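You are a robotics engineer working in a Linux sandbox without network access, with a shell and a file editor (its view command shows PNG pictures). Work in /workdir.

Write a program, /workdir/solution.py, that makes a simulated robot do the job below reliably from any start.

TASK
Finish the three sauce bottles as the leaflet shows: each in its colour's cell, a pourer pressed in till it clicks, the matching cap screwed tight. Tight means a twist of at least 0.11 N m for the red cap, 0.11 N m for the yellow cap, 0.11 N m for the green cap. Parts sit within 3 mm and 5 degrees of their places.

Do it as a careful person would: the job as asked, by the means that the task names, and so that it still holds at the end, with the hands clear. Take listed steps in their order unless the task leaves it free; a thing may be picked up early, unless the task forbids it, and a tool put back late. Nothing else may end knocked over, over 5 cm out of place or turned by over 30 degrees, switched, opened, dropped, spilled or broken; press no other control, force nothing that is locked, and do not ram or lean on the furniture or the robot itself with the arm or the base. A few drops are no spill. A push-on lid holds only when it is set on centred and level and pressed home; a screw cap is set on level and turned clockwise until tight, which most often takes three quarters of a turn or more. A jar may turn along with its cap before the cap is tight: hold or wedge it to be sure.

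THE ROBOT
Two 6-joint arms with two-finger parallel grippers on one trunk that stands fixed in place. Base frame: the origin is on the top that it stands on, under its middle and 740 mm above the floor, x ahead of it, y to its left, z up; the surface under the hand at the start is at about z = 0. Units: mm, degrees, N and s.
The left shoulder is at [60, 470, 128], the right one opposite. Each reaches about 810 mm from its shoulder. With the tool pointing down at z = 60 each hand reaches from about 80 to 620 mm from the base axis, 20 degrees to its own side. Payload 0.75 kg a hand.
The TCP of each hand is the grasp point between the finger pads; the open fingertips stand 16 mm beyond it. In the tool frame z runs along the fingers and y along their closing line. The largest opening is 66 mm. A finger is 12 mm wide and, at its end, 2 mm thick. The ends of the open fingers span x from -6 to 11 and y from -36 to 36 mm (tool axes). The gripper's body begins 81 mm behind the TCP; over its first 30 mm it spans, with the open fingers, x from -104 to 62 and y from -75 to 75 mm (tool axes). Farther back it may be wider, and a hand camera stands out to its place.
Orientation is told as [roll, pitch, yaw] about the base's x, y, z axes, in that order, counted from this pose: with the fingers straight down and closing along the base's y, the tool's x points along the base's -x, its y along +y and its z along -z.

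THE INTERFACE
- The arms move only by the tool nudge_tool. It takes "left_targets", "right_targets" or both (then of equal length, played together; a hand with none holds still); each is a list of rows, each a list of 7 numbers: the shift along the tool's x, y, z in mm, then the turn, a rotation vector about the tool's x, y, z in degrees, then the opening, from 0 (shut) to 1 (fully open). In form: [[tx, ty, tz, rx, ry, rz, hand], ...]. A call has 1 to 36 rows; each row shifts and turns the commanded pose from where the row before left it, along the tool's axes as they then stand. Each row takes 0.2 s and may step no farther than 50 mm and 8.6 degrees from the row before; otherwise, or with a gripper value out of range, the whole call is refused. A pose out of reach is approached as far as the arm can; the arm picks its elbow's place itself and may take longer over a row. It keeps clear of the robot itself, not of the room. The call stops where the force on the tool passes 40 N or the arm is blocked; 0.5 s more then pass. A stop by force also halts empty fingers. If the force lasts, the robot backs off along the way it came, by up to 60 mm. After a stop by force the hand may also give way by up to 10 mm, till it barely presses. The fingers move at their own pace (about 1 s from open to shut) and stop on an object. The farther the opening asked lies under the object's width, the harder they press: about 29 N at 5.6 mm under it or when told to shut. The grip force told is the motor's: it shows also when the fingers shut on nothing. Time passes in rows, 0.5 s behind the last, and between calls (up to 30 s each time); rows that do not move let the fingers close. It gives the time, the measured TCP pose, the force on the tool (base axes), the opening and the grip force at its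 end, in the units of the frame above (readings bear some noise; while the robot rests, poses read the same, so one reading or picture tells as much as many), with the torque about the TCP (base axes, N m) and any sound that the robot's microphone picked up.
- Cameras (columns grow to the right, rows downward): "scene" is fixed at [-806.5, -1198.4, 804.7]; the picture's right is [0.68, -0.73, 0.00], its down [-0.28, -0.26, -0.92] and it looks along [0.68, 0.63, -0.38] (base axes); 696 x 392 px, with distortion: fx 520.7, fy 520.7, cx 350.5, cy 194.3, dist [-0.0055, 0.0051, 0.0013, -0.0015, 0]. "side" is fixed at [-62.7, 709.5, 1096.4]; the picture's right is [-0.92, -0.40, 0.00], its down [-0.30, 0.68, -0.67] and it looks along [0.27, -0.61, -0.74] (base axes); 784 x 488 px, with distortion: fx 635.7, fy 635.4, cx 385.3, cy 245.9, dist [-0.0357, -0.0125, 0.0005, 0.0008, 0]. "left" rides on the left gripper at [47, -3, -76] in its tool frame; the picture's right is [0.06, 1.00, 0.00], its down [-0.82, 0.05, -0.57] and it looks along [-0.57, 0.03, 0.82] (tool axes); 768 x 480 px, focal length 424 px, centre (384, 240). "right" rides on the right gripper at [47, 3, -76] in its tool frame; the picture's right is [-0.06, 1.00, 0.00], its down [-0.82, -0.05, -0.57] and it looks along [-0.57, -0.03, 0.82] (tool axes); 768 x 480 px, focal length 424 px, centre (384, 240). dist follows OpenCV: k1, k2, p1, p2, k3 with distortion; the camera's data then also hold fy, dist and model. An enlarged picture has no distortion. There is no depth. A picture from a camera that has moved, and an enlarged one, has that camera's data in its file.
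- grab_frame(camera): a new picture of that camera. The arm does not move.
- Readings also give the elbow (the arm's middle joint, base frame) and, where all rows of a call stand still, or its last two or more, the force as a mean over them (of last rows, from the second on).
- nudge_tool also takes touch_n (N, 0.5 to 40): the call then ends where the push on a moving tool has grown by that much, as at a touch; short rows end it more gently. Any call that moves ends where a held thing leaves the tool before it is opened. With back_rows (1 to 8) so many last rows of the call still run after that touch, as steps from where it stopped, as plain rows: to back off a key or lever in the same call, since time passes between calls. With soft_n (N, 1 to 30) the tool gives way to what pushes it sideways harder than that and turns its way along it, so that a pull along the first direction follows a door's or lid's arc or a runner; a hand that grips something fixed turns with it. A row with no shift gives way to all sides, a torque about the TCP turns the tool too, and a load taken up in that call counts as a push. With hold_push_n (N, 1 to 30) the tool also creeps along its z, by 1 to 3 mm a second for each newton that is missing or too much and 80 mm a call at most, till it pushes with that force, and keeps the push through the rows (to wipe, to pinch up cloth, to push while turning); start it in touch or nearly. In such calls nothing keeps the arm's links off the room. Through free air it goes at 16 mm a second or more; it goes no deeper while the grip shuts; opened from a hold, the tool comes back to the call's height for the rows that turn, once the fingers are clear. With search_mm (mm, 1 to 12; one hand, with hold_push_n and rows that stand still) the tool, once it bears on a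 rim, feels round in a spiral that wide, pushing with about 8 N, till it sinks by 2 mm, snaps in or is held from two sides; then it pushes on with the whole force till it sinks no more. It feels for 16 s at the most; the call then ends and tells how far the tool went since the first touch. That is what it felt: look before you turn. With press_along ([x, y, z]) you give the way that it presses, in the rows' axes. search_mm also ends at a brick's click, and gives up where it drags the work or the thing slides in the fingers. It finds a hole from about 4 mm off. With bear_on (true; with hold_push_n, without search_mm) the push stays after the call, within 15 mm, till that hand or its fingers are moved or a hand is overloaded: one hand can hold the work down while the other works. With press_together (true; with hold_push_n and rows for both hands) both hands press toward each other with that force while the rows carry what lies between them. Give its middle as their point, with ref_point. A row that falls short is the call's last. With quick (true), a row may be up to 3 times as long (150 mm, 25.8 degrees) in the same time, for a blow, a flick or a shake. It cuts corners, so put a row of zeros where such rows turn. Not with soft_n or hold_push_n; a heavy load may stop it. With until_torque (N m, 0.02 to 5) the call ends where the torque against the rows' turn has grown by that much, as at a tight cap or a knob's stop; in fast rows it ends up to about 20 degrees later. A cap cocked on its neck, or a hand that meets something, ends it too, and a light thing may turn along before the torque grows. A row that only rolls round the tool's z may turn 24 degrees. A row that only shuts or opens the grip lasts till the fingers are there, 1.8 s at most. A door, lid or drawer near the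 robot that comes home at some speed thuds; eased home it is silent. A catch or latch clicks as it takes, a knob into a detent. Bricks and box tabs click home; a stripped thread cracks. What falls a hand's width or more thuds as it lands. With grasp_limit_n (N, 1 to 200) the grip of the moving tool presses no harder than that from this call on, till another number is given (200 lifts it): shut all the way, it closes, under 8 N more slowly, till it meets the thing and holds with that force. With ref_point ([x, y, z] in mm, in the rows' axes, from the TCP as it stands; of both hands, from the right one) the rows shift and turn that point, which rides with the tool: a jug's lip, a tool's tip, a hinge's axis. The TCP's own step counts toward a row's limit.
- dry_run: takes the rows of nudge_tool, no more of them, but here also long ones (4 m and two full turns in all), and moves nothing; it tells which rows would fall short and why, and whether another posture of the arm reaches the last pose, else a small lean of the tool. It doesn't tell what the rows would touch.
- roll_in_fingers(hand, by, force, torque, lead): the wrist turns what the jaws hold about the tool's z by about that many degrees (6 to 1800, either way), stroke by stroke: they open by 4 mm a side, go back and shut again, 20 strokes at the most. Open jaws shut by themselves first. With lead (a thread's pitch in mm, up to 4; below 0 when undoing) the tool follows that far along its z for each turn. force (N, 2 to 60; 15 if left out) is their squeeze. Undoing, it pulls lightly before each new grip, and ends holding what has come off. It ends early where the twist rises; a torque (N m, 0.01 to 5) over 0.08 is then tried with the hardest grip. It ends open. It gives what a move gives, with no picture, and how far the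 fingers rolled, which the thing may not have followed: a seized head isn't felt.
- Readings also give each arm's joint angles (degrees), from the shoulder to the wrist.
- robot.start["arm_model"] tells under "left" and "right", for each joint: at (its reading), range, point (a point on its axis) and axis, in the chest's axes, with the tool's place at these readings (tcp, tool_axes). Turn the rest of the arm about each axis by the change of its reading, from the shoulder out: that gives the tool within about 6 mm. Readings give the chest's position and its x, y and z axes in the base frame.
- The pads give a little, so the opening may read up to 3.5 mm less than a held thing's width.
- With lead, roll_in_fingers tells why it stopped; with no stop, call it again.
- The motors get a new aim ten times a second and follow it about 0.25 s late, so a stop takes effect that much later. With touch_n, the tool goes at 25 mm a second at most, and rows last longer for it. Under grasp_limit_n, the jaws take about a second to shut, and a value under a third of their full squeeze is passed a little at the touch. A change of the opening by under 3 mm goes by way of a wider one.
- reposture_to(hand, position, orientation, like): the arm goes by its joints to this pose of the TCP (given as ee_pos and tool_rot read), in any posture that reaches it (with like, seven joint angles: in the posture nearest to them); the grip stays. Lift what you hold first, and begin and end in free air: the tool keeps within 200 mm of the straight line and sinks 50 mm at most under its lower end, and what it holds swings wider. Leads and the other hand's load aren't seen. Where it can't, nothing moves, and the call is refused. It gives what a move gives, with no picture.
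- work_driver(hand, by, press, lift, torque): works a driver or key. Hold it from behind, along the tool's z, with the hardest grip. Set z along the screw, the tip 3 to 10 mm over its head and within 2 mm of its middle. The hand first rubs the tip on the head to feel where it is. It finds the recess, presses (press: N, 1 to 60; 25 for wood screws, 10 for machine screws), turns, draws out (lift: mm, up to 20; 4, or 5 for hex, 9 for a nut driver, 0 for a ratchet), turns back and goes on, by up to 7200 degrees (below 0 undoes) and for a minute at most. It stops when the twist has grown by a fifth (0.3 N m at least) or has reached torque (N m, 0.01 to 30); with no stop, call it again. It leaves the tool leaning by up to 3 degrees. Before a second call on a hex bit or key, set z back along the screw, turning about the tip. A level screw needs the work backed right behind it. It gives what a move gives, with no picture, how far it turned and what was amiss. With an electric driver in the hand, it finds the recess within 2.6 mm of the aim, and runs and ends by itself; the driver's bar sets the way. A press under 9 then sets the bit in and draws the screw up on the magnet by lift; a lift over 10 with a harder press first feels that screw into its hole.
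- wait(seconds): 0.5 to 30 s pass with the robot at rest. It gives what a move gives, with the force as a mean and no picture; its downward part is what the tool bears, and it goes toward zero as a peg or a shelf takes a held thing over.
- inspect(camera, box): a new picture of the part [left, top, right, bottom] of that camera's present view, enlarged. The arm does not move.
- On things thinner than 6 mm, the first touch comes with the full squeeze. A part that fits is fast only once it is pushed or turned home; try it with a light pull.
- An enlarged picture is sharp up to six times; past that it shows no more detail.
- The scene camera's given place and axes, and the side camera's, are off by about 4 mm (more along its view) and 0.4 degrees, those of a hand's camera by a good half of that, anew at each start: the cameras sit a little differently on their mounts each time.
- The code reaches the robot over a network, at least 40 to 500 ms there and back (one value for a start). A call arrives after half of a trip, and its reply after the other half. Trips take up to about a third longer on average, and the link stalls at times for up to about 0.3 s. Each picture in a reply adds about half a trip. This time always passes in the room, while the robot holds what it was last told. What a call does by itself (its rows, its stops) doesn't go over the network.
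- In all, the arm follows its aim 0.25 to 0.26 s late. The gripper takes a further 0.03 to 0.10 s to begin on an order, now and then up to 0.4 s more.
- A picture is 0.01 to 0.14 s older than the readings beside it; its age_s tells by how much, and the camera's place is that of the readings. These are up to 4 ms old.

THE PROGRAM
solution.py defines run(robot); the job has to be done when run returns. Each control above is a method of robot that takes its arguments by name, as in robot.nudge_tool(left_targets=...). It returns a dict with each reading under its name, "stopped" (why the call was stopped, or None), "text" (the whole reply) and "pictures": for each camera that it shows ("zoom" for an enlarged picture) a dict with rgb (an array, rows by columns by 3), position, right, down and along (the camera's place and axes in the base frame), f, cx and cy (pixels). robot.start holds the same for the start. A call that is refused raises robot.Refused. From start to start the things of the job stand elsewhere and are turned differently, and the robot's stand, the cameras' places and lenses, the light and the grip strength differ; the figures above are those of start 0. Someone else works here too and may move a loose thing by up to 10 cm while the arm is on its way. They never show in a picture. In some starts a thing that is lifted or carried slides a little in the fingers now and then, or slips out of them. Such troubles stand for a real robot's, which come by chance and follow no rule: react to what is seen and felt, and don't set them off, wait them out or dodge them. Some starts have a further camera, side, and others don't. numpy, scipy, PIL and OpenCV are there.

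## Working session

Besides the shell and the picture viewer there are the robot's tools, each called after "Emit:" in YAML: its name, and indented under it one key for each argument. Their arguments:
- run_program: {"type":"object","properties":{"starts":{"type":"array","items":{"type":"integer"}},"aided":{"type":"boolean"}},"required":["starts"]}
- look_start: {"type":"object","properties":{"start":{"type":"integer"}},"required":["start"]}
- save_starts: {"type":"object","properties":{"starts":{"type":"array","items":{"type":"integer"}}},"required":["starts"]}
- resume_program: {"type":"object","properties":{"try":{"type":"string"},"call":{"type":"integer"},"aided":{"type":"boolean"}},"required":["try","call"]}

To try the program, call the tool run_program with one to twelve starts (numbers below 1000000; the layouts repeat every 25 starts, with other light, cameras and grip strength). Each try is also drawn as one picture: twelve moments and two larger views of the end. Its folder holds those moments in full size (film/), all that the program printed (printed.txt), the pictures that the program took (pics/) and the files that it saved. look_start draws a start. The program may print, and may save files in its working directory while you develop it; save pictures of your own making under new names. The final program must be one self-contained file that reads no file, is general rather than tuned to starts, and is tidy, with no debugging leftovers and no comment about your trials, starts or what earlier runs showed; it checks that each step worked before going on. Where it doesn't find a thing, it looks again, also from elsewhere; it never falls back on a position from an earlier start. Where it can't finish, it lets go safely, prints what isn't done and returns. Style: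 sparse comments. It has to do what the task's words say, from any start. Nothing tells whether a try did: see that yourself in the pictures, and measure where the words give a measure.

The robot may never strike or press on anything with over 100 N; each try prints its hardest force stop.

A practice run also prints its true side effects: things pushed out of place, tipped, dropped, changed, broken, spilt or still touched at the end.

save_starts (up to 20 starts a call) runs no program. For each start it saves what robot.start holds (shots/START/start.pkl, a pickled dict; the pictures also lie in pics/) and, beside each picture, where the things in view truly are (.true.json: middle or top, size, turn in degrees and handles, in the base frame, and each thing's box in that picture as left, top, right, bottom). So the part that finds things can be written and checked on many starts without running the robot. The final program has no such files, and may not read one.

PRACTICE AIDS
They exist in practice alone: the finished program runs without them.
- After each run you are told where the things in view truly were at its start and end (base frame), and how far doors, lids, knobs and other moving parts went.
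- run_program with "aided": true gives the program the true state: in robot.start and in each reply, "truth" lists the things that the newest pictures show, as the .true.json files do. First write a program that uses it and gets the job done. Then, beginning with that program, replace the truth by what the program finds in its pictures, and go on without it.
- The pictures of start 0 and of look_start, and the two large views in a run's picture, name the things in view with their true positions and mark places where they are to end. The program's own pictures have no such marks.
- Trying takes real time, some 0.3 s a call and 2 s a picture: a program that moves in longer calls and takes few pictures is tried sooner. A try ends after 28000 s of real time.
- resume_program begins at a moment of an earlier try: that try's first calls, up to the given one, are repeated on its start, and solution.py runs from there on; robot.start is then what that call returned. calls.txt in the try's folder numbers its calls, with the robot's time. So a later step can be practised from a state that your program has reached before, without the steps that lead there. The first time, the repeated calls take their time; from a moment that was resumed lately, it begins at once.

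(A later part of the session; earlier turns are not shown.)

```bash
cd /workdir && ls -la . src exp && wc -l src/*.py && cat src/a_geom.py src/b_view.py
```

```text
.:
total 88
drwxr-xr-x 10 agent agent  4096 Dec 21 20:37 .
drwxr-xr-x 22 root  root   4096 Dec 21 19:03 ..
drwxr-xr-x  2 agent agent  4096 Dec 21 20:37 dev
drwxr-xr-x  2 agent agent  4096 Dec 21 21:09 exp
-rw-r--r--  1 agent agent   742 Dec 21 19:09 mont.py
-rw-r--r--  1 agent agent  1215 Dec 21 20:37 out.txt
drwxr-xr-x  2 agent agent  4096 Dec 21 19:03 pics
drwxr-xr-x 19 agent agent  4096 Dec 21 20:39 runs
drwxr-xr-x 42 agent agent  4096 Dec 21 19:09 shots
-rw-r--r--  1 agent agent 40767 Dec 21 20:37 solution.py
drwxr-xr-x  2 agent agent  4096 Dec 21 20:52 src
drwxr-xr-x  3 agent agent  4096 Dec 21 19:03 start0
drwxr-xr-x  2 agent agent  4096 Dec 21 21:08 v

exp:
total 1840
drwxr-xr-x  2 agent agent    4096 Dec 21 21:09 .
drwxr-xr-x 10 agent agent    4096 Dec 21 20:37 ..
-rw-r--r--  1 agent agent 1702875 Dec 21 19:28 D.pkl
-rw-r--r--  1 agent agent    2255 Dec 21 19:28 base.py
-rw-r--r--  1 agent agent    4538 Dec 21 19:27 cal1.py
-rw-r--r--  1 agent agent    2576 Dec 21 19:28 cal2.py
-rw-r--r--  1 agent agent    2402 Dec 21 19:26 cal3.py
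-rw-r--r--  1 agent agent    1692 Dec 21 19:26 cal4.py
-rw-r--r--  1 agent agent    1789 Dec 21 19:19 col.py
-rw-r--r--  1 agent agent     586 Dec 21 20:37 cov.py
-rw-r--r--  1 agent agent     667 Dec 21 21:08 crop.py
-rw-r--r--  1 agent agent    1108 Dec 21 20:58 cs.py
-rw-r--r--  1 agent agent    1103 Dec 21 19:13 e1.py
-rw-r--r--  1 agent agent    2049 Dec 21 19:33 e2.py
-rw-r--r--  1 agent agent    4103 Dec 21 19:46 e3.py
-rw-r--r--  1 agent agent    4361 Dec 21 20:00 e4.py
-rw-r--r--  1 agent agent     310 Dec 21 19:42 f1.py
-rw-r--r--  1 agent agent    2399 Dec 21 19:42 f2.py
-rw-r--r--  1 agent agent     562 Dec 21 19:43 f3.py
-rw-r--r--  1 agent agent     796 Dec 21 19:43 f4.py
-rw-r--r--  1 agent agent     623 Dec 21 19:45 f5.py
-rw-r--r--  1 agent agent     992 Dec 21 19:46 f6.py
-rw-r--r--  1 agent agent    1429 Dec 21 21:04 fd.py
-rw-r--r--  1 agent agent    3387 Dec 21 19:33 h.py
-rw-r--r--  1 agent agent    4472 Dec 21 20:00 h2.py
-rw-r--r--  1 agent agent    1263 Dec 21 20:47 lab.py
-rw-r--r--  1 agent agent     323 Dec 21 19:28 lag.py
-rw-r--r--  1 agent agent     594 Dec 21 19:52 lag2.py
-rw-r--r--  1 agent agent    1101 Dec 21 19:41 lay.py
-rw-r--r--  1 agent agent    1555 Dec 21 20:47 ld.py
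-rw-r--r--  1 agent agent    1080 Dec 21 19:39 m1.py
-rw-r--r--  1 agent agent     493 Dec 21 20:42 mos.py
-rw-r--r--  1 agent agent    1487 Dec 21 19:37 rect.py
lrwxrwxrwx  1 agent agent       7 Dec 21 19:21 runs -> ../runs
-rw-r--r--  1 agent agent    2812 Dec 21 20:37 s1.py
-rw-r--r--  1 agent agent    1319 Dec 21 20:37 sim.py
-rw-r--r--  1 agent agent     471 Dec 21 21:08 sp.py
-rw-r--r--  1 agent agent    1237 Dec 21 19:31 t1.py
-rw-r--r--  1 agent agent    9265 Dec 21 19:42 tips.pkl
-rw-r--r--  1 agent agent     724 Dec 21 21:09 wt.py

src:
total 72
drwxr-xr-x  2 agent agent  4096 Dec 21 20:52 .
drwxr-xr-x 10 agent agent  4096 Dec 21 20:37 ..
-rw-r--r--  1 agent agent  2675 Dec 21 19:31 a_geom.py
-rw-r--r--  1 agent agent 12826 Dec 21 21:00 b_view.py
-rw-r--r--  1 agent agent  7473 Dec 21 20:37 c_arm.py
-rw-r--r--  1 agent agent  5752 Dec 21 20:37 d_move.py
-rw-r--r--  1 agent agent  6329 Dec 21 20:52 e_parts.py
-rw-r--r--  1 agent agent  6116 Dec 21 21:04 f_room.py
-rw-r--r--  1 agent agent  9241 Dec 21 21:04 g_find.py
  125 src/a_geom.py
  262 src/b_view.py
  150 src/c_arm.py
  116 src/d_move.py
  138 src/e_parts.py
  131 src/f_room.py
  175 src/g_find.py
 1097 total
"""Finishes three sauce bottles: bottles into the caddy, pourers pressed in, caps screwed tight."""
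import itertools

import cv2
import numpy as np
from scipy import ndimage
from scipy.spatial.transform import Rotation

RAD = np.pi / 180
UP = np.array([0., 0., 1.])
DOWN = np.diag([-1., 1., -1.])
WOOD, RED, YELLOW, GREEN, PALE, DARK, BLUE, HIDDEN = range(8)
COLOURS = {RED: 'red', YELLOW: 'yellow', GREEN: 'green'}


# ---------------------------------------------------------------- geometry

def norm(v):
    return float(np.linalg.norm(v))


def unit(v):
    v = np.asarray(v, float)
    return v / max(norm(v), 1e-9)


def skew(v):
    return np.array([[0, -v[2], v[1]], [v[2], 0, -v[0]], [-v[1], v[0], 0.]])


def cross(a, b):
    return skew(a) @ b


def turn(v):
    """Rotation matrix of a rotation vector in degrees."""
    return cv2.Rodrigues(np.asarray(v, float) * RAD)[0]


def turn_of(R):
    return Rotation.from_matrix(R).as_rotvec(degrees=True)


def rx(a):
    return turn([a, 0, 0])


def ry(a):
    return turn([0, a, 0])


def rz(a):
    return turn([0, 0, a])


def wrap(a, period=360):
    return (a + period / 2) % period - period / 2


def heading(v):
    return float(np.degrees(np.arctan2(v[1], v[0])))


def angle(a, b):
    return float(np.degrees(np.arccos(np.clip(unit(a) @ unit(b), -1, 1))))


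def swing(a, b):
    """The smallest rotation that takes direction a to direction b."""
    axis = cross(unit(a), unit(b))
    if norm(axis) < 1e-9:
        axis = cross(a, [.6, .8, 0.01])
    return turn(unit(axis) * angle(a, b))


def pose(p=(0, 0, 0), R=None):
    T = np.eye(4)
    T[:3, 3] = p
    if R is not None:
        T[:3, :3] = R
    return T


def inv(T):
    return pose(-T[:3, :3].T @ T[:3, 3], T[:3, :3].T)


def apply(T, points):
    return np.asarray(points, float) @ T[:3, :3].T + T[:3, 3]


def shifted(T, d):
    return pose(T[:3, 3] + d, T[:3, :3])


def about(point, R):
    return pose(point - R @ point, R)


def moved(T, x):
    """T shifted by x[:3] and turned by x[3:] about its own origin, both in base axes."""
    return pose(T[:3, 3] + x[:3], turn(x[3:6]) @ T[:3, :3])


def gap(A, B):
    """The x for which moved(A, x) is B."""
    return np.r_[B[:3, 3] - A[:3, 3], turn_of(B[:3, :3] @ A[:3, :3].T)]


def carry(origin, point):
    """Maps a small motion about origin to the same motion about point."""
    M = np.eye(6)
    M[:3, 3:] = -skew(point - origin) * RAD
    return M


def ring(radius, z, n=32):
    a = np.arange(n) * 2 * np.pi / n
    return np.c_[radius * np.cos(a), radius * np.sin(a), np.full(n, float(z))]


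def grid(xs, ys, zs):
    return np.array(list(itertools.product(xs, ys, zs)), float)


# ---------------------------------------------------------------- pictures

def tones(rgb):
    """Red against green, green against blue, brightest and dimmest channel; overexposure is made up for."""
    r, g, b = np.moveaxis(rgb, -1, 0)
    g = g + 45 * np.clip((g - 247) / 7, 0, 1)
    r = r + np.maximum(1.25 * g - r, 0) * np.clip((r - 247) / 7, 0, 1)
    return (np.log((r + 4) / (g + 4)), np.log((g + 11) / (b + 11)),
            np.maximum(np.maximum(r, g), b), np.minimum(np.minimum(r, g), b))


def classify(rgb):
    """Gives each pixel a colour class."""
    u, v, top, _ = tones(cv2.GaussianBlur(rgb, (0, 0), .8))
    labels = np.full(u.shape, WOOD, np.uint8)
    labels[u + v < .58] = PALE
    labels[(u > .68) & (u > v + .2)] = RED
    labels[(v > .68) & (v > u + .38)] = YELLOW
    labels[(u < .08) & (v > u + .35) & (v > .2)] = GREEN
    labels[(u < 0) & (v < -.1)] = BLUE
    labels[(top < 62) & (labels != GREEN) & (labels != RED) | (top < 25)] = DARK
    return labels


def likeness(rgb, colours):
    """How well each row of pixels suits its class, from 0 to 1."""
    u, v, top, low = tones(rgb)
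    suits = [np.minimum((.85 - np.log((top + 10) / (low + 10))) / .4, (top - 35) / 40),
             np.minimum(u - .55, u - v - .05) / .25,
             np.minimum(np.minimum(v - .5, v - u - .2), 2 * u + .2) / .3,
             np.minimum(.28 - u, v - u - .2) / .3]
    return np.clip(np.select([colours[:, None] == c for c in (PALE, RED, YELLOW, GREEN)], suits), 0, 1)


def sample(image, xy, nearest=False):
    xy = np.clip(xy, -9999, 9999).astype(np.float32)
    if nearest:
        return cv2.remap(image, xy, None, cv2.INTER_NEAREST, borderValue=HIDDEN)
    return cv2.remap(image, xy, None, cv2.INTER_LINEAR, borderMode=cv2.BORDER_REPLICATE)


def camera_pose(picture):
    axes = np.c_[picture['right'], picture['down'], picture['along']]
    return pose(picture['position'], Rotation.from_matrix(axes).as_matrix())


# One finger as the hand camera sees it; y counts outward from its pad.
FINGER_OUTLINE = np.array([(9, 0, 15.7), (-1.4, 0, 15.7), (-22.5, 5.3, -49), (0, 70, -62), (29.5, 70, -47),
                           (29.5, 18, -47), (19, 27, -38), (9, 1.5, 15.7)])


class View:
    """One picture of a hand camera, with the readings that place it."""

    def __init__(self, picture, arm):
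        self.arm, self.opening = arm, arm.opening
        self.rgb, self.f = picture['rgb'], picture['f']
        self.centre = np.array([picture['cx'], picture['cy']]) - .5
        self.told, self.joints = camera_pose(picture), arm.joint_axes(arm.q)
        self.place()
        self.sort_pixels()

    def place(self):
        self.T = self.arm.corrected(self.told @ inv(self.arm.mount), self.joints) @ self.arm.mount

    @property
    def tool(self):
        return self.T @ inv(self.arm.mount) @ self.arm.fingers

    def sort_pixels(self):
        self.labels = classify(self.rgb.astype(np.float32))
        for side in (-1, 1):
            outline = apply(self.tool, (FINGER_OUTLINE + [0, self.opening / 2, 0]) * [1, side, 1])
            outline = [self.project(outline).round().astype(np.int32)]
            cv2.fillPoly(self.labels, outline, HIDDEN)
            cv2.polylines(self.labels, outline, True, HIDDEN, 5)

    def project(self, points, T=None):
        T = self.T if T is None else T
        d = (points - T[:3, 3]) @ T[:3, :3]
        return d[..., :2] / np.maximum(d[..., 2:], 1.) * self.f + self.centre

    def rays(self, xy):
        xy = np.atleast_2d(xy)
        return np.c_[(xy - self.centre) / self.f, np.ones(len(xy))] @ self.T[:3, :3].T

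    def on_level(self, xy, z):
        d = self.rays(xy)
        return self.T[:3, 3] + d * ((z - self.T[2, 3]) / np.minimum(d[:, 2], -1e-3))[:, None]

    def labels_at(self, points, T=None):
        xy = self.project(points, T)
        return sample(self.labels, xy.reshape(-1, xy.shape[-2], 2), True).reshape(xy.shape[:-1])

    def normals(self, points, along, out, T=None):
        """The pixels of points on edges, and the edges' normals there, pointing the way of out."""
        xy = self.project(points, T)
        along = self.project(points + along * .5, T) - xy
        normals = np.c_[along[:, 1], -along[:, 0]] / (np.linalg.norm(along, axis=1)[:, None] + 1e-9)
        return xy, normals * np.sign(((self.project(points + out * .5, T) - xy) * normals).sum(1))[:, None]

    def slopes(self, points, normals, origin, T=None):
        """How far points move along picture normals for a small motion about origin."""
        T = self.T if T is None else T
        d = (points - T[:3, 3]) @ T[:3, :3]
        g = np.c_[normals, -(normals * d[:, :2]).sum(1) / d[:, 2]] * (self.f / d[:, 2:]) @ T[:3, :3].T
        return np.c_[g, np.cross(points - origin, g) * RAD]

    def edges(self, xy, normals, inside, outside, reach):
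        """Finds along each normal where an inside class gives way to an outside one (bit masks)."""
        steps = np.arange(-reach - 4, reach + 5.)
        bits = 1 << sample(self.labels, xy[:, None] + normals[:, None] * steps[:, None], True).astype(int)
        a, b = (bits & inside[:, None] > 0) * 1., (bits & outside[:, None] > 0) * 1.
        n = 2 * reach + 1
        score = sum(a[:, k:k + n] + b[:, k + 6:k + 6 + n] for k in range(3))
        score += .1 * (a[:, 3:3 + n] - a[:, 5:5 + n]) - .2 * abs(steps[4:-4]) / reach
        return score.max(1) > 4.5, self.sharpen(xy, normals, steps[4 + score.argmax(1)])

    def borders(self, xy, normals, colours, reach, plain):
        """Finds along each normal where a part's colour ends; plain is the weight of any other step in colour."""
        steps = np.arange(-reach - 3, reach + 4.)
        line = sample(self.rgb, xy[:, None] + normals[:, None] * steps[:, None]).astype(np.float32)
        line = (line[:, 1:] + line[:, :-1]) / 2
        like, level = likeness(line, colours), np.log(line + 25)
        score = like[:, :-5] - like[:, 5:]
        score += plain * np.minimum(np.linalg.norm(level[:, 1:-4] - level[:, 4:-1], axis=2) / .5, 1)
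        best = (score + .3 * (like[:, 2:-3] - like[:, 3:-2]) - .15 * abs(steps[3:-3]) / reach).argmax(1)
        return score[np.arange(len(xy)), best] > .35, self.sharpen(xy, normals, steps[3 + best])

    def sharpen(self, xy, normals, coarse):
        fine = np.arange(-3, 3.01, .25)
        line = sample(self.rgb, xy[:, None] + normals[:, None] * (coarse[:, None] + fine)[..., None]).astype(float)
        first, last = line[:, :3].mean(1), line[:, -3:].mean(1)
        step = first - last
        share = ((line - last[:, None]) * step[:, None]).sum(2) / ((step ** 2).sum(1)[:, None] + 1)
        return coarse - 3.125 + np.clip(share, 0, 1).sum(1) * .25

    def behind(self, caddy, points):
        """Which points the caddy's top hides."""
        eye = self.T[:3, 3]
        d = points - eye
        crossing = (eye - caddy[:3, 3] + d * (CADDY_TOP - eye[2]) / np.minimum(d[..., 2:], -1)) @ caddy[:3, :2]
        return (points[..., 2] < CADDY_TOP + 1) & (abs(crossing) < CADDY_HALF + 2).all(-1)


def find_fingers(views):
    """Where the fingers stand in the frame that the camera is taken to ride in."""
    view, grey = views[0], np.log(np.mean([v.rgb.mean(2) for v in views], 0).astype(np.float32) + 20)
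    camera, shift = view.arm.mount, np.zeros(3)
    lines = [(0, 1, .2, .8, (0, -1, 0)), (7, 6, .02, .3, (1, 0, 0)), (1, 2, .03, .2, (0, -1, 0))]
    points, along, out = [], [], []
    for side, (i, j, t0, t1, away) in itertools.product((-1, 1), lines):
        a, b = (FINGER_OUTLINE[[i, j]] + [0, FULL_OPEN / 2, 0]) * [1, side, 1]
        for t in np.linspace(t0, t1, 12):
            points.append(a + t * (b - a))
            along.append(unit(b - a))
            out.append(np.multiply(away, [1, side, 1]))
    for reach in (24, 16, 8, 4, 3):
        P = points + shift
        xy, normals = view.normals(P, np.array(along), np.array(out), camera)
        steps = np.arange(-reach, reach + .1, .25)
        line = sample(grey, xy[:, None] + normals[:, None] * steps[:, None])
        off = steps[ndimage.gaussian_filter1d(line, 3, 1, order=1).argmax(1)]
        A, x = view.slopes(P, normals, P, camera)[:, :3], np.zeros(3)
        for _ in range(8):
            w = 1 / (1 + ((off - A @ x) / (.2 * reach)) ** 2)
            x = np.linalg.solve(A.T @ (A * w[:, None]) + np.eye(3), A.T @ (w * off))
        shift += x
    return pose(shift) if (abs(off - A @ x) < 1.5).mean() > .6 else np.eye(4)


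# ---------------------------------------------------------------- the caddy

CELL_X = {RED: -76., YELLOW: 0., GREEN: 76.}
CADDY_HALF, CADDY_TOP, MARK_Z, MARK_Y = np.array([116., 44.]), 46., 46.6, 34.5


def rectangle_edges(centre, half, counts):
    points, normals = [], []
    for k, sign in itertools.product((0, 1), (-1, 1)):
        for t in np.linspace(-1, 1, counts[1 - k] + 2)[1:-1]:
            p, n = np.array(centre, float), np.zeros(3)
            p[k] += sign * half[k]
            p[1 - k] += t * half[1 - k]
            n[k] = sign
            points.append(p)
            normals.append(n)
    return np.array(points), np.array(normals)


def caddy_edges():
    parts = [(*rectangle_edges((x, y, MARK_Z), (18, 5.5), (9, 3)), colour)
             for colour, x in CELL_X.items() for y in (-MARK_Y, MARK_Y)]
    parts.append((*rectangle_edges((0, 0, CADDY_TOP), CADDY_HALF, (24, 12)), PALE))
    return (np.concatenate([p[0] for p in parts]), np.concatenate([p[1] for p in parts]),
            np.concatenate([np.full(len(p[0]), p[2]) for p in parts]))


EDGE_AT, EDGE_OUT, EDGE_CLASS = caddy_edges()
CADDY_SPOTS = EDGE_AT - 3 * EDGE_OUT


def fit_caddy(view, camera, reaches):
    """Refines the camera's pose in the caddy's frame on the edges of the marks and of the top."""
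    mark = EDGE_CLASS != PALE
    start, bias, origin = camera, np.zeros(2), np.array([0, 0, CADDY_TOP])
    weak = np.diag(1 / np.array([40., 40, 40, 10, 10, 10, .3, .4]) ** 2)
    for reach in reaches:
        xy, normals = view.normals(EDGE_AT, np.cross(UP, EDGE_OUT), EDGE_OUT, camera)
        ok, off = view.edges(xy, normals, 1 << EDGE_CLASS, np.where(mark, 1 << PALE, 1 << WOOD), reach)
        ok &= mark | (((camera[:3, 3] - EDGE_AT) * EDGE_OUT).sum(1) < 0)
        if (ok & mark).sum() < 12:
            return None
        A = np.c_[view.slopes(EDGE_AT, normals, origin, camera), mark, ~mark][ok]
        drift = np.r_[gap(pose(origin), inv(camera @ inv(start)) @ pose(origin)), bias]
        y = off[ok] - A[:, 6:] @ bias
        x = np.zeros(8)
        for _ in range(6):
            w = 1 / (1 + ((y - A @ x) / (.2 * reach)) ** 2) / .7 ** 2
            H = A.T @ (A * w[:, None])
            x = np.linalg.solve(H + weak, A.T @ (w * y) - weak @ drift)
        camera = inv(moved(pose(origin), x) @ pose(-origin)) @ camera
        bias = bias + x[6:]
    info = H[:6, :6] - H[:6, 6:] @ np.linalg.solve(H[6:, 6:] + weak[6:, 6:], H[6:, :6])
    good = abs(y - A @ x) < 1
    return dict(camera=camera, info=info, count=int(good.sum()), share=float(good.mean()),
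                marks=int((good & mark[ok]).sum()))


def spot_caddy(view):
    """Looks for the caddy anywhere in a picture; gives its pose on the table and the fit, or None."""
    blobs = []
    for colour in COLOURS:
        n, _, stats, centres = cv2.connectedComponentsWithStats((view.labels == colour).astype(np.uint8))
        for k in range(1, n):
            p = view.on_level(centres[k], MARK_Z)[0]
            d = p - view.T[:3, 3]
            area = stats[k, 4] * (d @ view.T[:3, 2]) ** 3 / view.f ** 2 / abs(d[2])
            if 150 < area < 750 and norm(d) < 600:
                blobs.append((colour, p))
    guesses = []
    for (c1, p1), (c2, p2) in itertools.combinations(blobs, 2):
        for y1, y2 in itertools.product((-MARK_Y, MARK_Y), repeat=2):
            a, b = np.array([CELL_X[c1], y1, MARK_Z]), np.array([CELL_X[c2], y2, MARK_Z])
            scale = norm(p2 - p1) / max(norm(b - a), 1)
            if not .8 < scale < 1.25:
                continue
            R = rz(heading(p2 - p1) - heading(b - a))
            camera = inv(pose(p1 - R @ a, R)) @ view.T
            camera[:3, 3] = a + (camera[:3, 3] - a) / scale
            hits = view.labels_at(CADDY_SPOTS, camera) == EDGE_CLASS
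            guesses.append((hits[EDGE_CLASS != PALE].sum() + .3 * hits[EDGE_CLASS == PALE].sum(), camera))
    best = None
    for _, camera in sorted(guesses, key=lambda g: -g[0])[:4]:
        fit = fit_caddy(view, camera, (16, 12, 8, 4, 2, 2))
        if fit and fit['marks'] >= 60 and fit['share'] > .8 and (not best or fit['count'] > best[1]['count']):
            T = view.T @ inv(fit['camera'])
            if angle(T[:3, 2], UP) < 12 and abs(fit['camera'][2, 3] - view.T[2, 3]) < 35:
                best = pose([T[0, 3], T[1, 3], 0], rz(heading(T[:3, 0]))), fit
    return best
```

```bash
cd /workdir && cat src/c_arm.py src/d_move.py
```

```text
# ---------------------------------------------------------------- the arms

UPPER, FOREARM, WRIST = np.array([60., 0, 300]), 300., 199.7
FLANGE = np.array([[0, 0, 1.], [0, 1, 0], [-1, 0, 0]])
FULL_REACH, FULL_OPEN = norm(UPPER) + FOREARM, 66.
# Spread of an arm's errors: joint zeros, tool offset, base offset, sag of shoulder, elbow and wrist.
ERROR_SPREAD = np.array([1, 1, 1, 3, 2, 2, 4, 3, 4, .5, .5, 2, 3, 3, 2, .3, .3, .3, .4, .4, .5])


class Kinematics:
    """The joints of one arm and the errors of its readings."""

    def __init__(self, side, start):
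        self.side, self.sign = side, -1 if side == 'left' else 1
        model = start['arm_model'][side]
        self.shoulder = np.array(model['point'][1], float) + np.round(start['chest position'])
        self.signs = np.array([self.sign, 1, 1, self.sign, 1, self.sign])
        self.limits = np.sort(np.delete(model['range'], 2, 0) * self.signs[:, None], axis=1)
        self.errors = np.zeros(len(ERROR_SPREAD))
        self.fingers = np.eye(4)

    def joint_axes(self, q):
        """A point on each joint's axis, its direction, and the pose of the tool."""
        waist = rz(q[0])
        upper = waist @ ry(q[1])
        elbow = self.shoulder + upper @ UPPER
        fore = upper @ ry(q[2] - 90)
        wrist = elbow + fore[:, 0] * FOREARM
        rolled = fore @ rx(q[3])
        hand = rolled @ ry(q[4]) @ rx(q[5])
        points = np.array([self.shoulder, self.shoulder, elbow, wrist, wrist, wrist])
        axes = np.array([UP, waist[:, 1], waist[:, 1], fore[:, 0], rolled[:, 1], hand[:, 0]])
        return points, axes, pose(wrist + hand[:, 0] * WRIST, hand @ FLANGE)

    def solve(self, T):
        """Joint angles for a pose as the readings tell it, and how much reach is left over."""
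        d = T[:3, 3] - T[:3, 2] * WRIST - self.shoulder
        reach, upper = np.clip(norm(d), 50, FULL_REACH - .01), norm(UPPER)
        lean = np.degrees(np.arctan2(UPPER[0], UPPER[2]))
        at_shoulder = np.degrees(np.arccos((upper ** 2 + reach ** 2 - FOREARM ** 2) / (2 * upper * reach)))
        at_elbow = np.degrees(np.arccos((upper ** 2 + FOREARM ** 2 - reach ** 2) / (2 * upper * FOREARM)))
        q = [heading(d), angle(d, UP) - at_shoulder - lean, 180 - at_elbow + lean]
        M = (rz(q[0]) @ ry(q[1] + q[2] - 90)).T @ T[:3, :3] @ FLANGE.T
        wrist = [np.arctan2(M[1, 0], -M[2, 0]), np.arccos(np.clip(M[0, 0], -1, 1)), np.arctan2(M[0, 1], M[0, 2])]
        return np.r_[q, np.degrees(wrist)], FULL_REACH - norm(d)

    def levers(self, joints):
        """How far gravity reaches out from shoulder, elbow and wrist, relative to a usual posture."""
        points, axes, T = joints
        d = T[:3, 3] - points[[1, 2, 4]]
        return (d[:, 0] * axes[[1, 2, 4], 1] - d[:, 1] * axes[[1, 2, 4], 0]) / [300, 300, 200] - [1.5, .9, 0]

    def corrected(self, told, joints):
        """Where the hand really is when the readings give the pose told."""
        e, (points, axes, _) = self.errors, joints
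        offsets = e[:6].copy()
        offsets[[1, 2, 4]] += e[18:] * self.levers(joints)
        T = told @ pose(e[6:9], turn(e[9:12]))
        for j in range(5, -1, -1):
            T = about(points[j], turn(axes[j] * offsets[j])) @ T
        return shifted(about(self.shoulder, turn(e[15:18])) @ T, e[12:15])

    def jacobian(self, joints, point):
        points, axes, _ = joints
        return np.c_[np.cross(axes, point - points) * RAD, axes].T

    def error_slopes(self, joints, point):
        J, T = self.jacobian(joints, point), joints[2]
        return np.c_[J, carry(T[:3, 3], point) @ np.kron(np.eye(2), T[:3, :3]), carry(self.shoulder, point),
                     J[:, [1, 2, 4]] * self.levers(joints)]

    def tool_at(self, q):
        joints = self.joint_axes(q)
        return self.corrected(joints[2], joints) @ self.fingers

    def joints_for(self, T, margin=1.):
        """The joint readings at which the fingers really stand at T; None if too near a limit."""
        e = self.errors
        bare = inv(about(self.shoulder, turn(e[15:18]))) @ shifted(T, -e[12:15])
        q, spare = self.solve(bare @ inv(pose(e[6:9], turn(e[9:12])) @ self.fingers))
        if spare < 2 * margin:
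            return None
        q -= e[:6]
        q[[1, 2, 4]] -= e[18:] * self.levers(self.joint_axes(q))
        low = np.maximum(self.limits[:, 0], [-120, -180, 14, -115, 12, -180])
        high = np.minimum(self.limits[:, 1], [120, 180, 162, 115, 180, 180])
        return q if ((q > low + 2 * margin) & (q < high - 2 * margin)).all() else None


class Calibration:
    """Estimates both arms' errors and the caddy's pose from all sightings of the caddy."""
    FLOOR = np.diag([.25, .25, .25, .06, .06, .06]) ** 2

    def __init__(self, arms):
        self.arms, self.sightings, self.places, self.guesses = arms, [], [], []

    @property
    def caddy(self):
        x, y, yaw = self.places[-1]
        return pose([x, y, 0], rz(yaw))

    def new_place(self, T, doubt=500.):
        """From now on the caddy stands within about doubt of T."""
        if self.places and (not self.sightings or self.sightings[-1][-1] < len(self.places) - 1):
            self.places.pop()
            doubt = max(doubt, self.guesses.pop()[1][0])
        self.places.append(np.array([T[0, 3], T[1, 3], heading(T[:3, 0])]))
        self.guesses.append((self.places[-1], np.array([doubt, doubt, doubt / 2])))

    def gain(self, arm, q):
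        """How much a sighting at these joint angles would tell."""
        n, i = len(ERROR_SPREAD), self.arms.index(arm)
        A = np.zeros((6, len(self.covariance)))
        A[:, i * n:i * n + n] = arm.error_slopes(arm.joint_axes(q), self.caddy[:3, 3])
        A[[0, 1, 5], [-3, -2, -1]] = -1
        return np.linalg.slogdet(A @ self.covariance @ A.T + 4 * self.FLOOR)[1]

    def add(self, view, fit):
        info = fit['info'] @ np.linalg.inv(np.eye(6) + self.FLOOR @ fit['info'])
        self.sightings.append((view.arm, view.told, view.joints, fit['camera'], (info + info.T) / 2,
                               len(self.places) - 1))
        for _ in range(3 if len(self.sightings) < 20 else 1):
            self.step()

    def step(self):
        n = len(ERROR_SPREAD)
        guesses, doubts = zip(*self.guesses)
        H = np.diag(1 / np.r_[ERROR_SPREAD, ERROR_SPREAD, np.ravel(doubts)] ** 2)
        b = -H @ np.r_[self.arms[0].errors, self.arms[1].errors, np.ravel(self.places) - np.ravel(guesses)]
        top = pose([0, 0, CADDY_TOP])
        for arm, told, joints, camera, info, k in self.sightings:
            x, y, yaw = self.places[k]
            caddy = pose([x, y, 0], rz(yaw)) @ top
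            seen = arm.corrected(told @ inv(arm.mount), joints) @ arm.mount @ inv(camera) @ top
            local = np.kron(np.eye(2), rz(-yaw))
            r = local @ gap(seen, caddy)
            A = np.zeros((6, len(b)))
            i = self.arms.index(arm) * n
            A[:, i:i + n] = local @ arm.error_slopes(joints, caddy[:3, 3])
            A[:, 2 * n + 3 * k:2 * n + 3 * k + 3] = -local[:, [0, 1, 5]]
            w = info / (1 + r @ info @ r / 40) if len(self.sightings) > 14 else info
            H += A.T @ w @ A
            b += A.T @ w @ r
        self.covariance = np.linalg.inv(H)
        x = self.covariance @ b
        for i, arm in enumerate(self.arms):
            arm.errors = arm.errors + x[i * n:i * n + n]
        self.places = [p + x[2 * n + 3 * k:2 * n + 3 * k + 3] for k, p in enumerate(self.places)]


class Arm(Kinematics):
    """Moves one arm. Each joint sticks within a band about its command; load tells where in it, -1 to 1."""

    def __init__(self, side, rig, start):
        super().__init__(side, start)
        self.rig, self.bias, self.grip, self.load = rig, np.zeros(3), 1., np.zeros(6)
        self.held, self.hold = None, None
        self.read(start)
        self.command = self.told.copy()
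        camera = camera_pose(start['pictures'][side])
        self.mount = pose([46.95, 2.7 * self.sign, -75.6], self.told[:3, :3].T @ camera[:3, :3])

    def read(self, reply):
        R = Rotation.from_euler('xyz', reply[self.side + '_tool_rot'], degrees=True).as_matrix() @ DOWN
        self.told = pose(reply[self.side + '_ee_pos'] - self.bias, R)
        self.q = self.solve(self.told)[0]
        self.opening = reply[self.side + '_finger_gap']
        self.force = np.array(reply.get(self.side + '_mean force', reply[self.side + '_force']), float)

    @property
    def tool(self):
        return self.corrected(self.told, self.joint_axes(self.q)) @ self.fingers

    @property
    def aim(self):
        return self.q + wrap(self.solve(self.command)[0] - self.q)

    def slack(self, q):
        """Half the width of each joint's band."""
        reach = norm((self.joint_axes(q)[2][:3, 3] - self.shoulder)[:2])
        return np.array([.13, .5 + reach / 750, .4, .1, .2, .07])

    def look(self):
        view = View(self.rig.robot.grab_frame(camera=self.side)['pictures'][self.side], self)
        step = .3 * (self.told[:3, 3] - (view.told @ inv(self.mount))[:3, 3])
        self.bias = self.bias + step
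        self.told, self.command = shifted(self.told, -step), shifted(self.command, -step)
        self.q = self.solve(self.told)[0]
        return view

    def send(self, aims, grip=None, rest=0, **options):
        """Leads the command through poses, one row each unless the step is too long."""
        self.grip = self.grip if grip is None else float(np.clip(grip / FULL_OPEN, 0, 1))
        path = [self.command]
        for aim in aims:
            first, d = path[-1], gap(path[-1], aim)
            n = int(max(norm(d[:3]) // 48, norm(d[3:]) // 8.4)) + 1
            path += [moved(first, d * (k + 1) / n) for k in range(n)]
        path += path[-1:] * rest
        while True:
            steps = [inv(a) @ b for a, b in zip(path[:36], path[1:37])]
            rows = [[*D[:3, 3].tolist(), *turn_of(D[:3, :3]).tolist(), self.grip] for D in steps]
            reply = self.rig.call('nudge_tool', **{self.side + '_targets': rows}, **options)
            path = path[len(rows):]
            self.command = self.told.copy() if reply['stopped'] else path[0]
            if reply['stopped']:
                self.load[:] = 0
            if reply['stopped'] or len(path) == 1:
                return reply

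    def play(self, aims, **options):
        """Leads the command through joint angles."""
        slack, last = self.slack(aims[-1]), self.aim
        for aim in aims:
            self.load, last = np.clip(self.load + (aim - last) / slack, -1, 1), aim
        return self.send([self.joint_axes(aim)[2] for aim in aims], **options)

    def follow(self, qs, **options):
        """Goes through joint angles, a row each, taking up the slack where a joint turns back."""
        middle = self.aim - self.q - self.load * self.slack(self.q)
        load, last, aims = self.load, self.q, []
        for q in qs:
            slack = self.slack(q)
            load, last = np.clip(load + 3 * (q - last) / slack, -1, 1), q
            aims.append(q + middle + load * slack)
        return self.play(aims, **options)

    def swing_to(self, qs, step=40., **options):
        """Goes through free air, straight in joint space to each of qs."""
        lag = self.load * self.slack(self.q)
        if abs(self.aim - self.q - lag).max() > 1.6:
            self.command = self.joint_axes(self.q + lag)[2]
        path = [self.q]
        for q in qs:
            first = path[-1]
            tips = [self.joint_axes(first + (q - first) * t)[2] for t in np.linspace(0, 1, 7)]
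            n = int(sum(max(norm(d[:3]) / step, norm(d[3:]) / 7.5) for d in map(gap, tips, tips[1:]))) + 1
            path += [first + (q - first) * (k + 1) / n for k in range(n)]
        return self.follow(path[1:], **options)

    def line(self, T, step=10., **options):
        """Goes straight to T, or as far as the arm reaches."""
        first = self.tool
        d = gap(first, T)
        n = int(max(norm(d[:3]) / step, norm(d[3:]) / 6)) + 1
        qs = [self.joints_for(moved(first, d * (k + 1) / n), 0) for k in range(n)]
        return self.follow([q for q in qs if q is not None] or [self.q], **options)

    def settle(self, T, across=.6, along=1.5, point=(0, 0, 0), way=-UP, tries=5):
        """Repeats a short run-up to T, with every joint turning one way, till point is that near its place."""
        goal = self.joints_for(T, 0)
        for k in range(tries + 1):
            tool = self.tool
            miss = apply(T, point) - apply(tool, point)
            near = norm(cross(miss, way)) < across and abs(miss @ way) < along and norm(gap(tool, T)[3:]) < 1.2
            if near or k == tries or goal is None:
                return near
            joints, slack = self.joint_axes(goal), self.slack(goal)
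            rate = np.linalg.solve(self.jacobian(joints, joints[2][:3, 3]), np.r_[way, 0, 0, 0])
            sense = np.where(rate < -.01, -1., 1.)
            sense[1] = 1
            end = self.aim + (goal - self.q) * (1 if k < 2 else .7) + (sense - self.load) * slack
            back = sense * np.maximum(2.4 * slack + .3, 6 * abs(rate))
            self.play([end - back * share for share in (1, 1, .6, .3, .12, .03, 0)])
```

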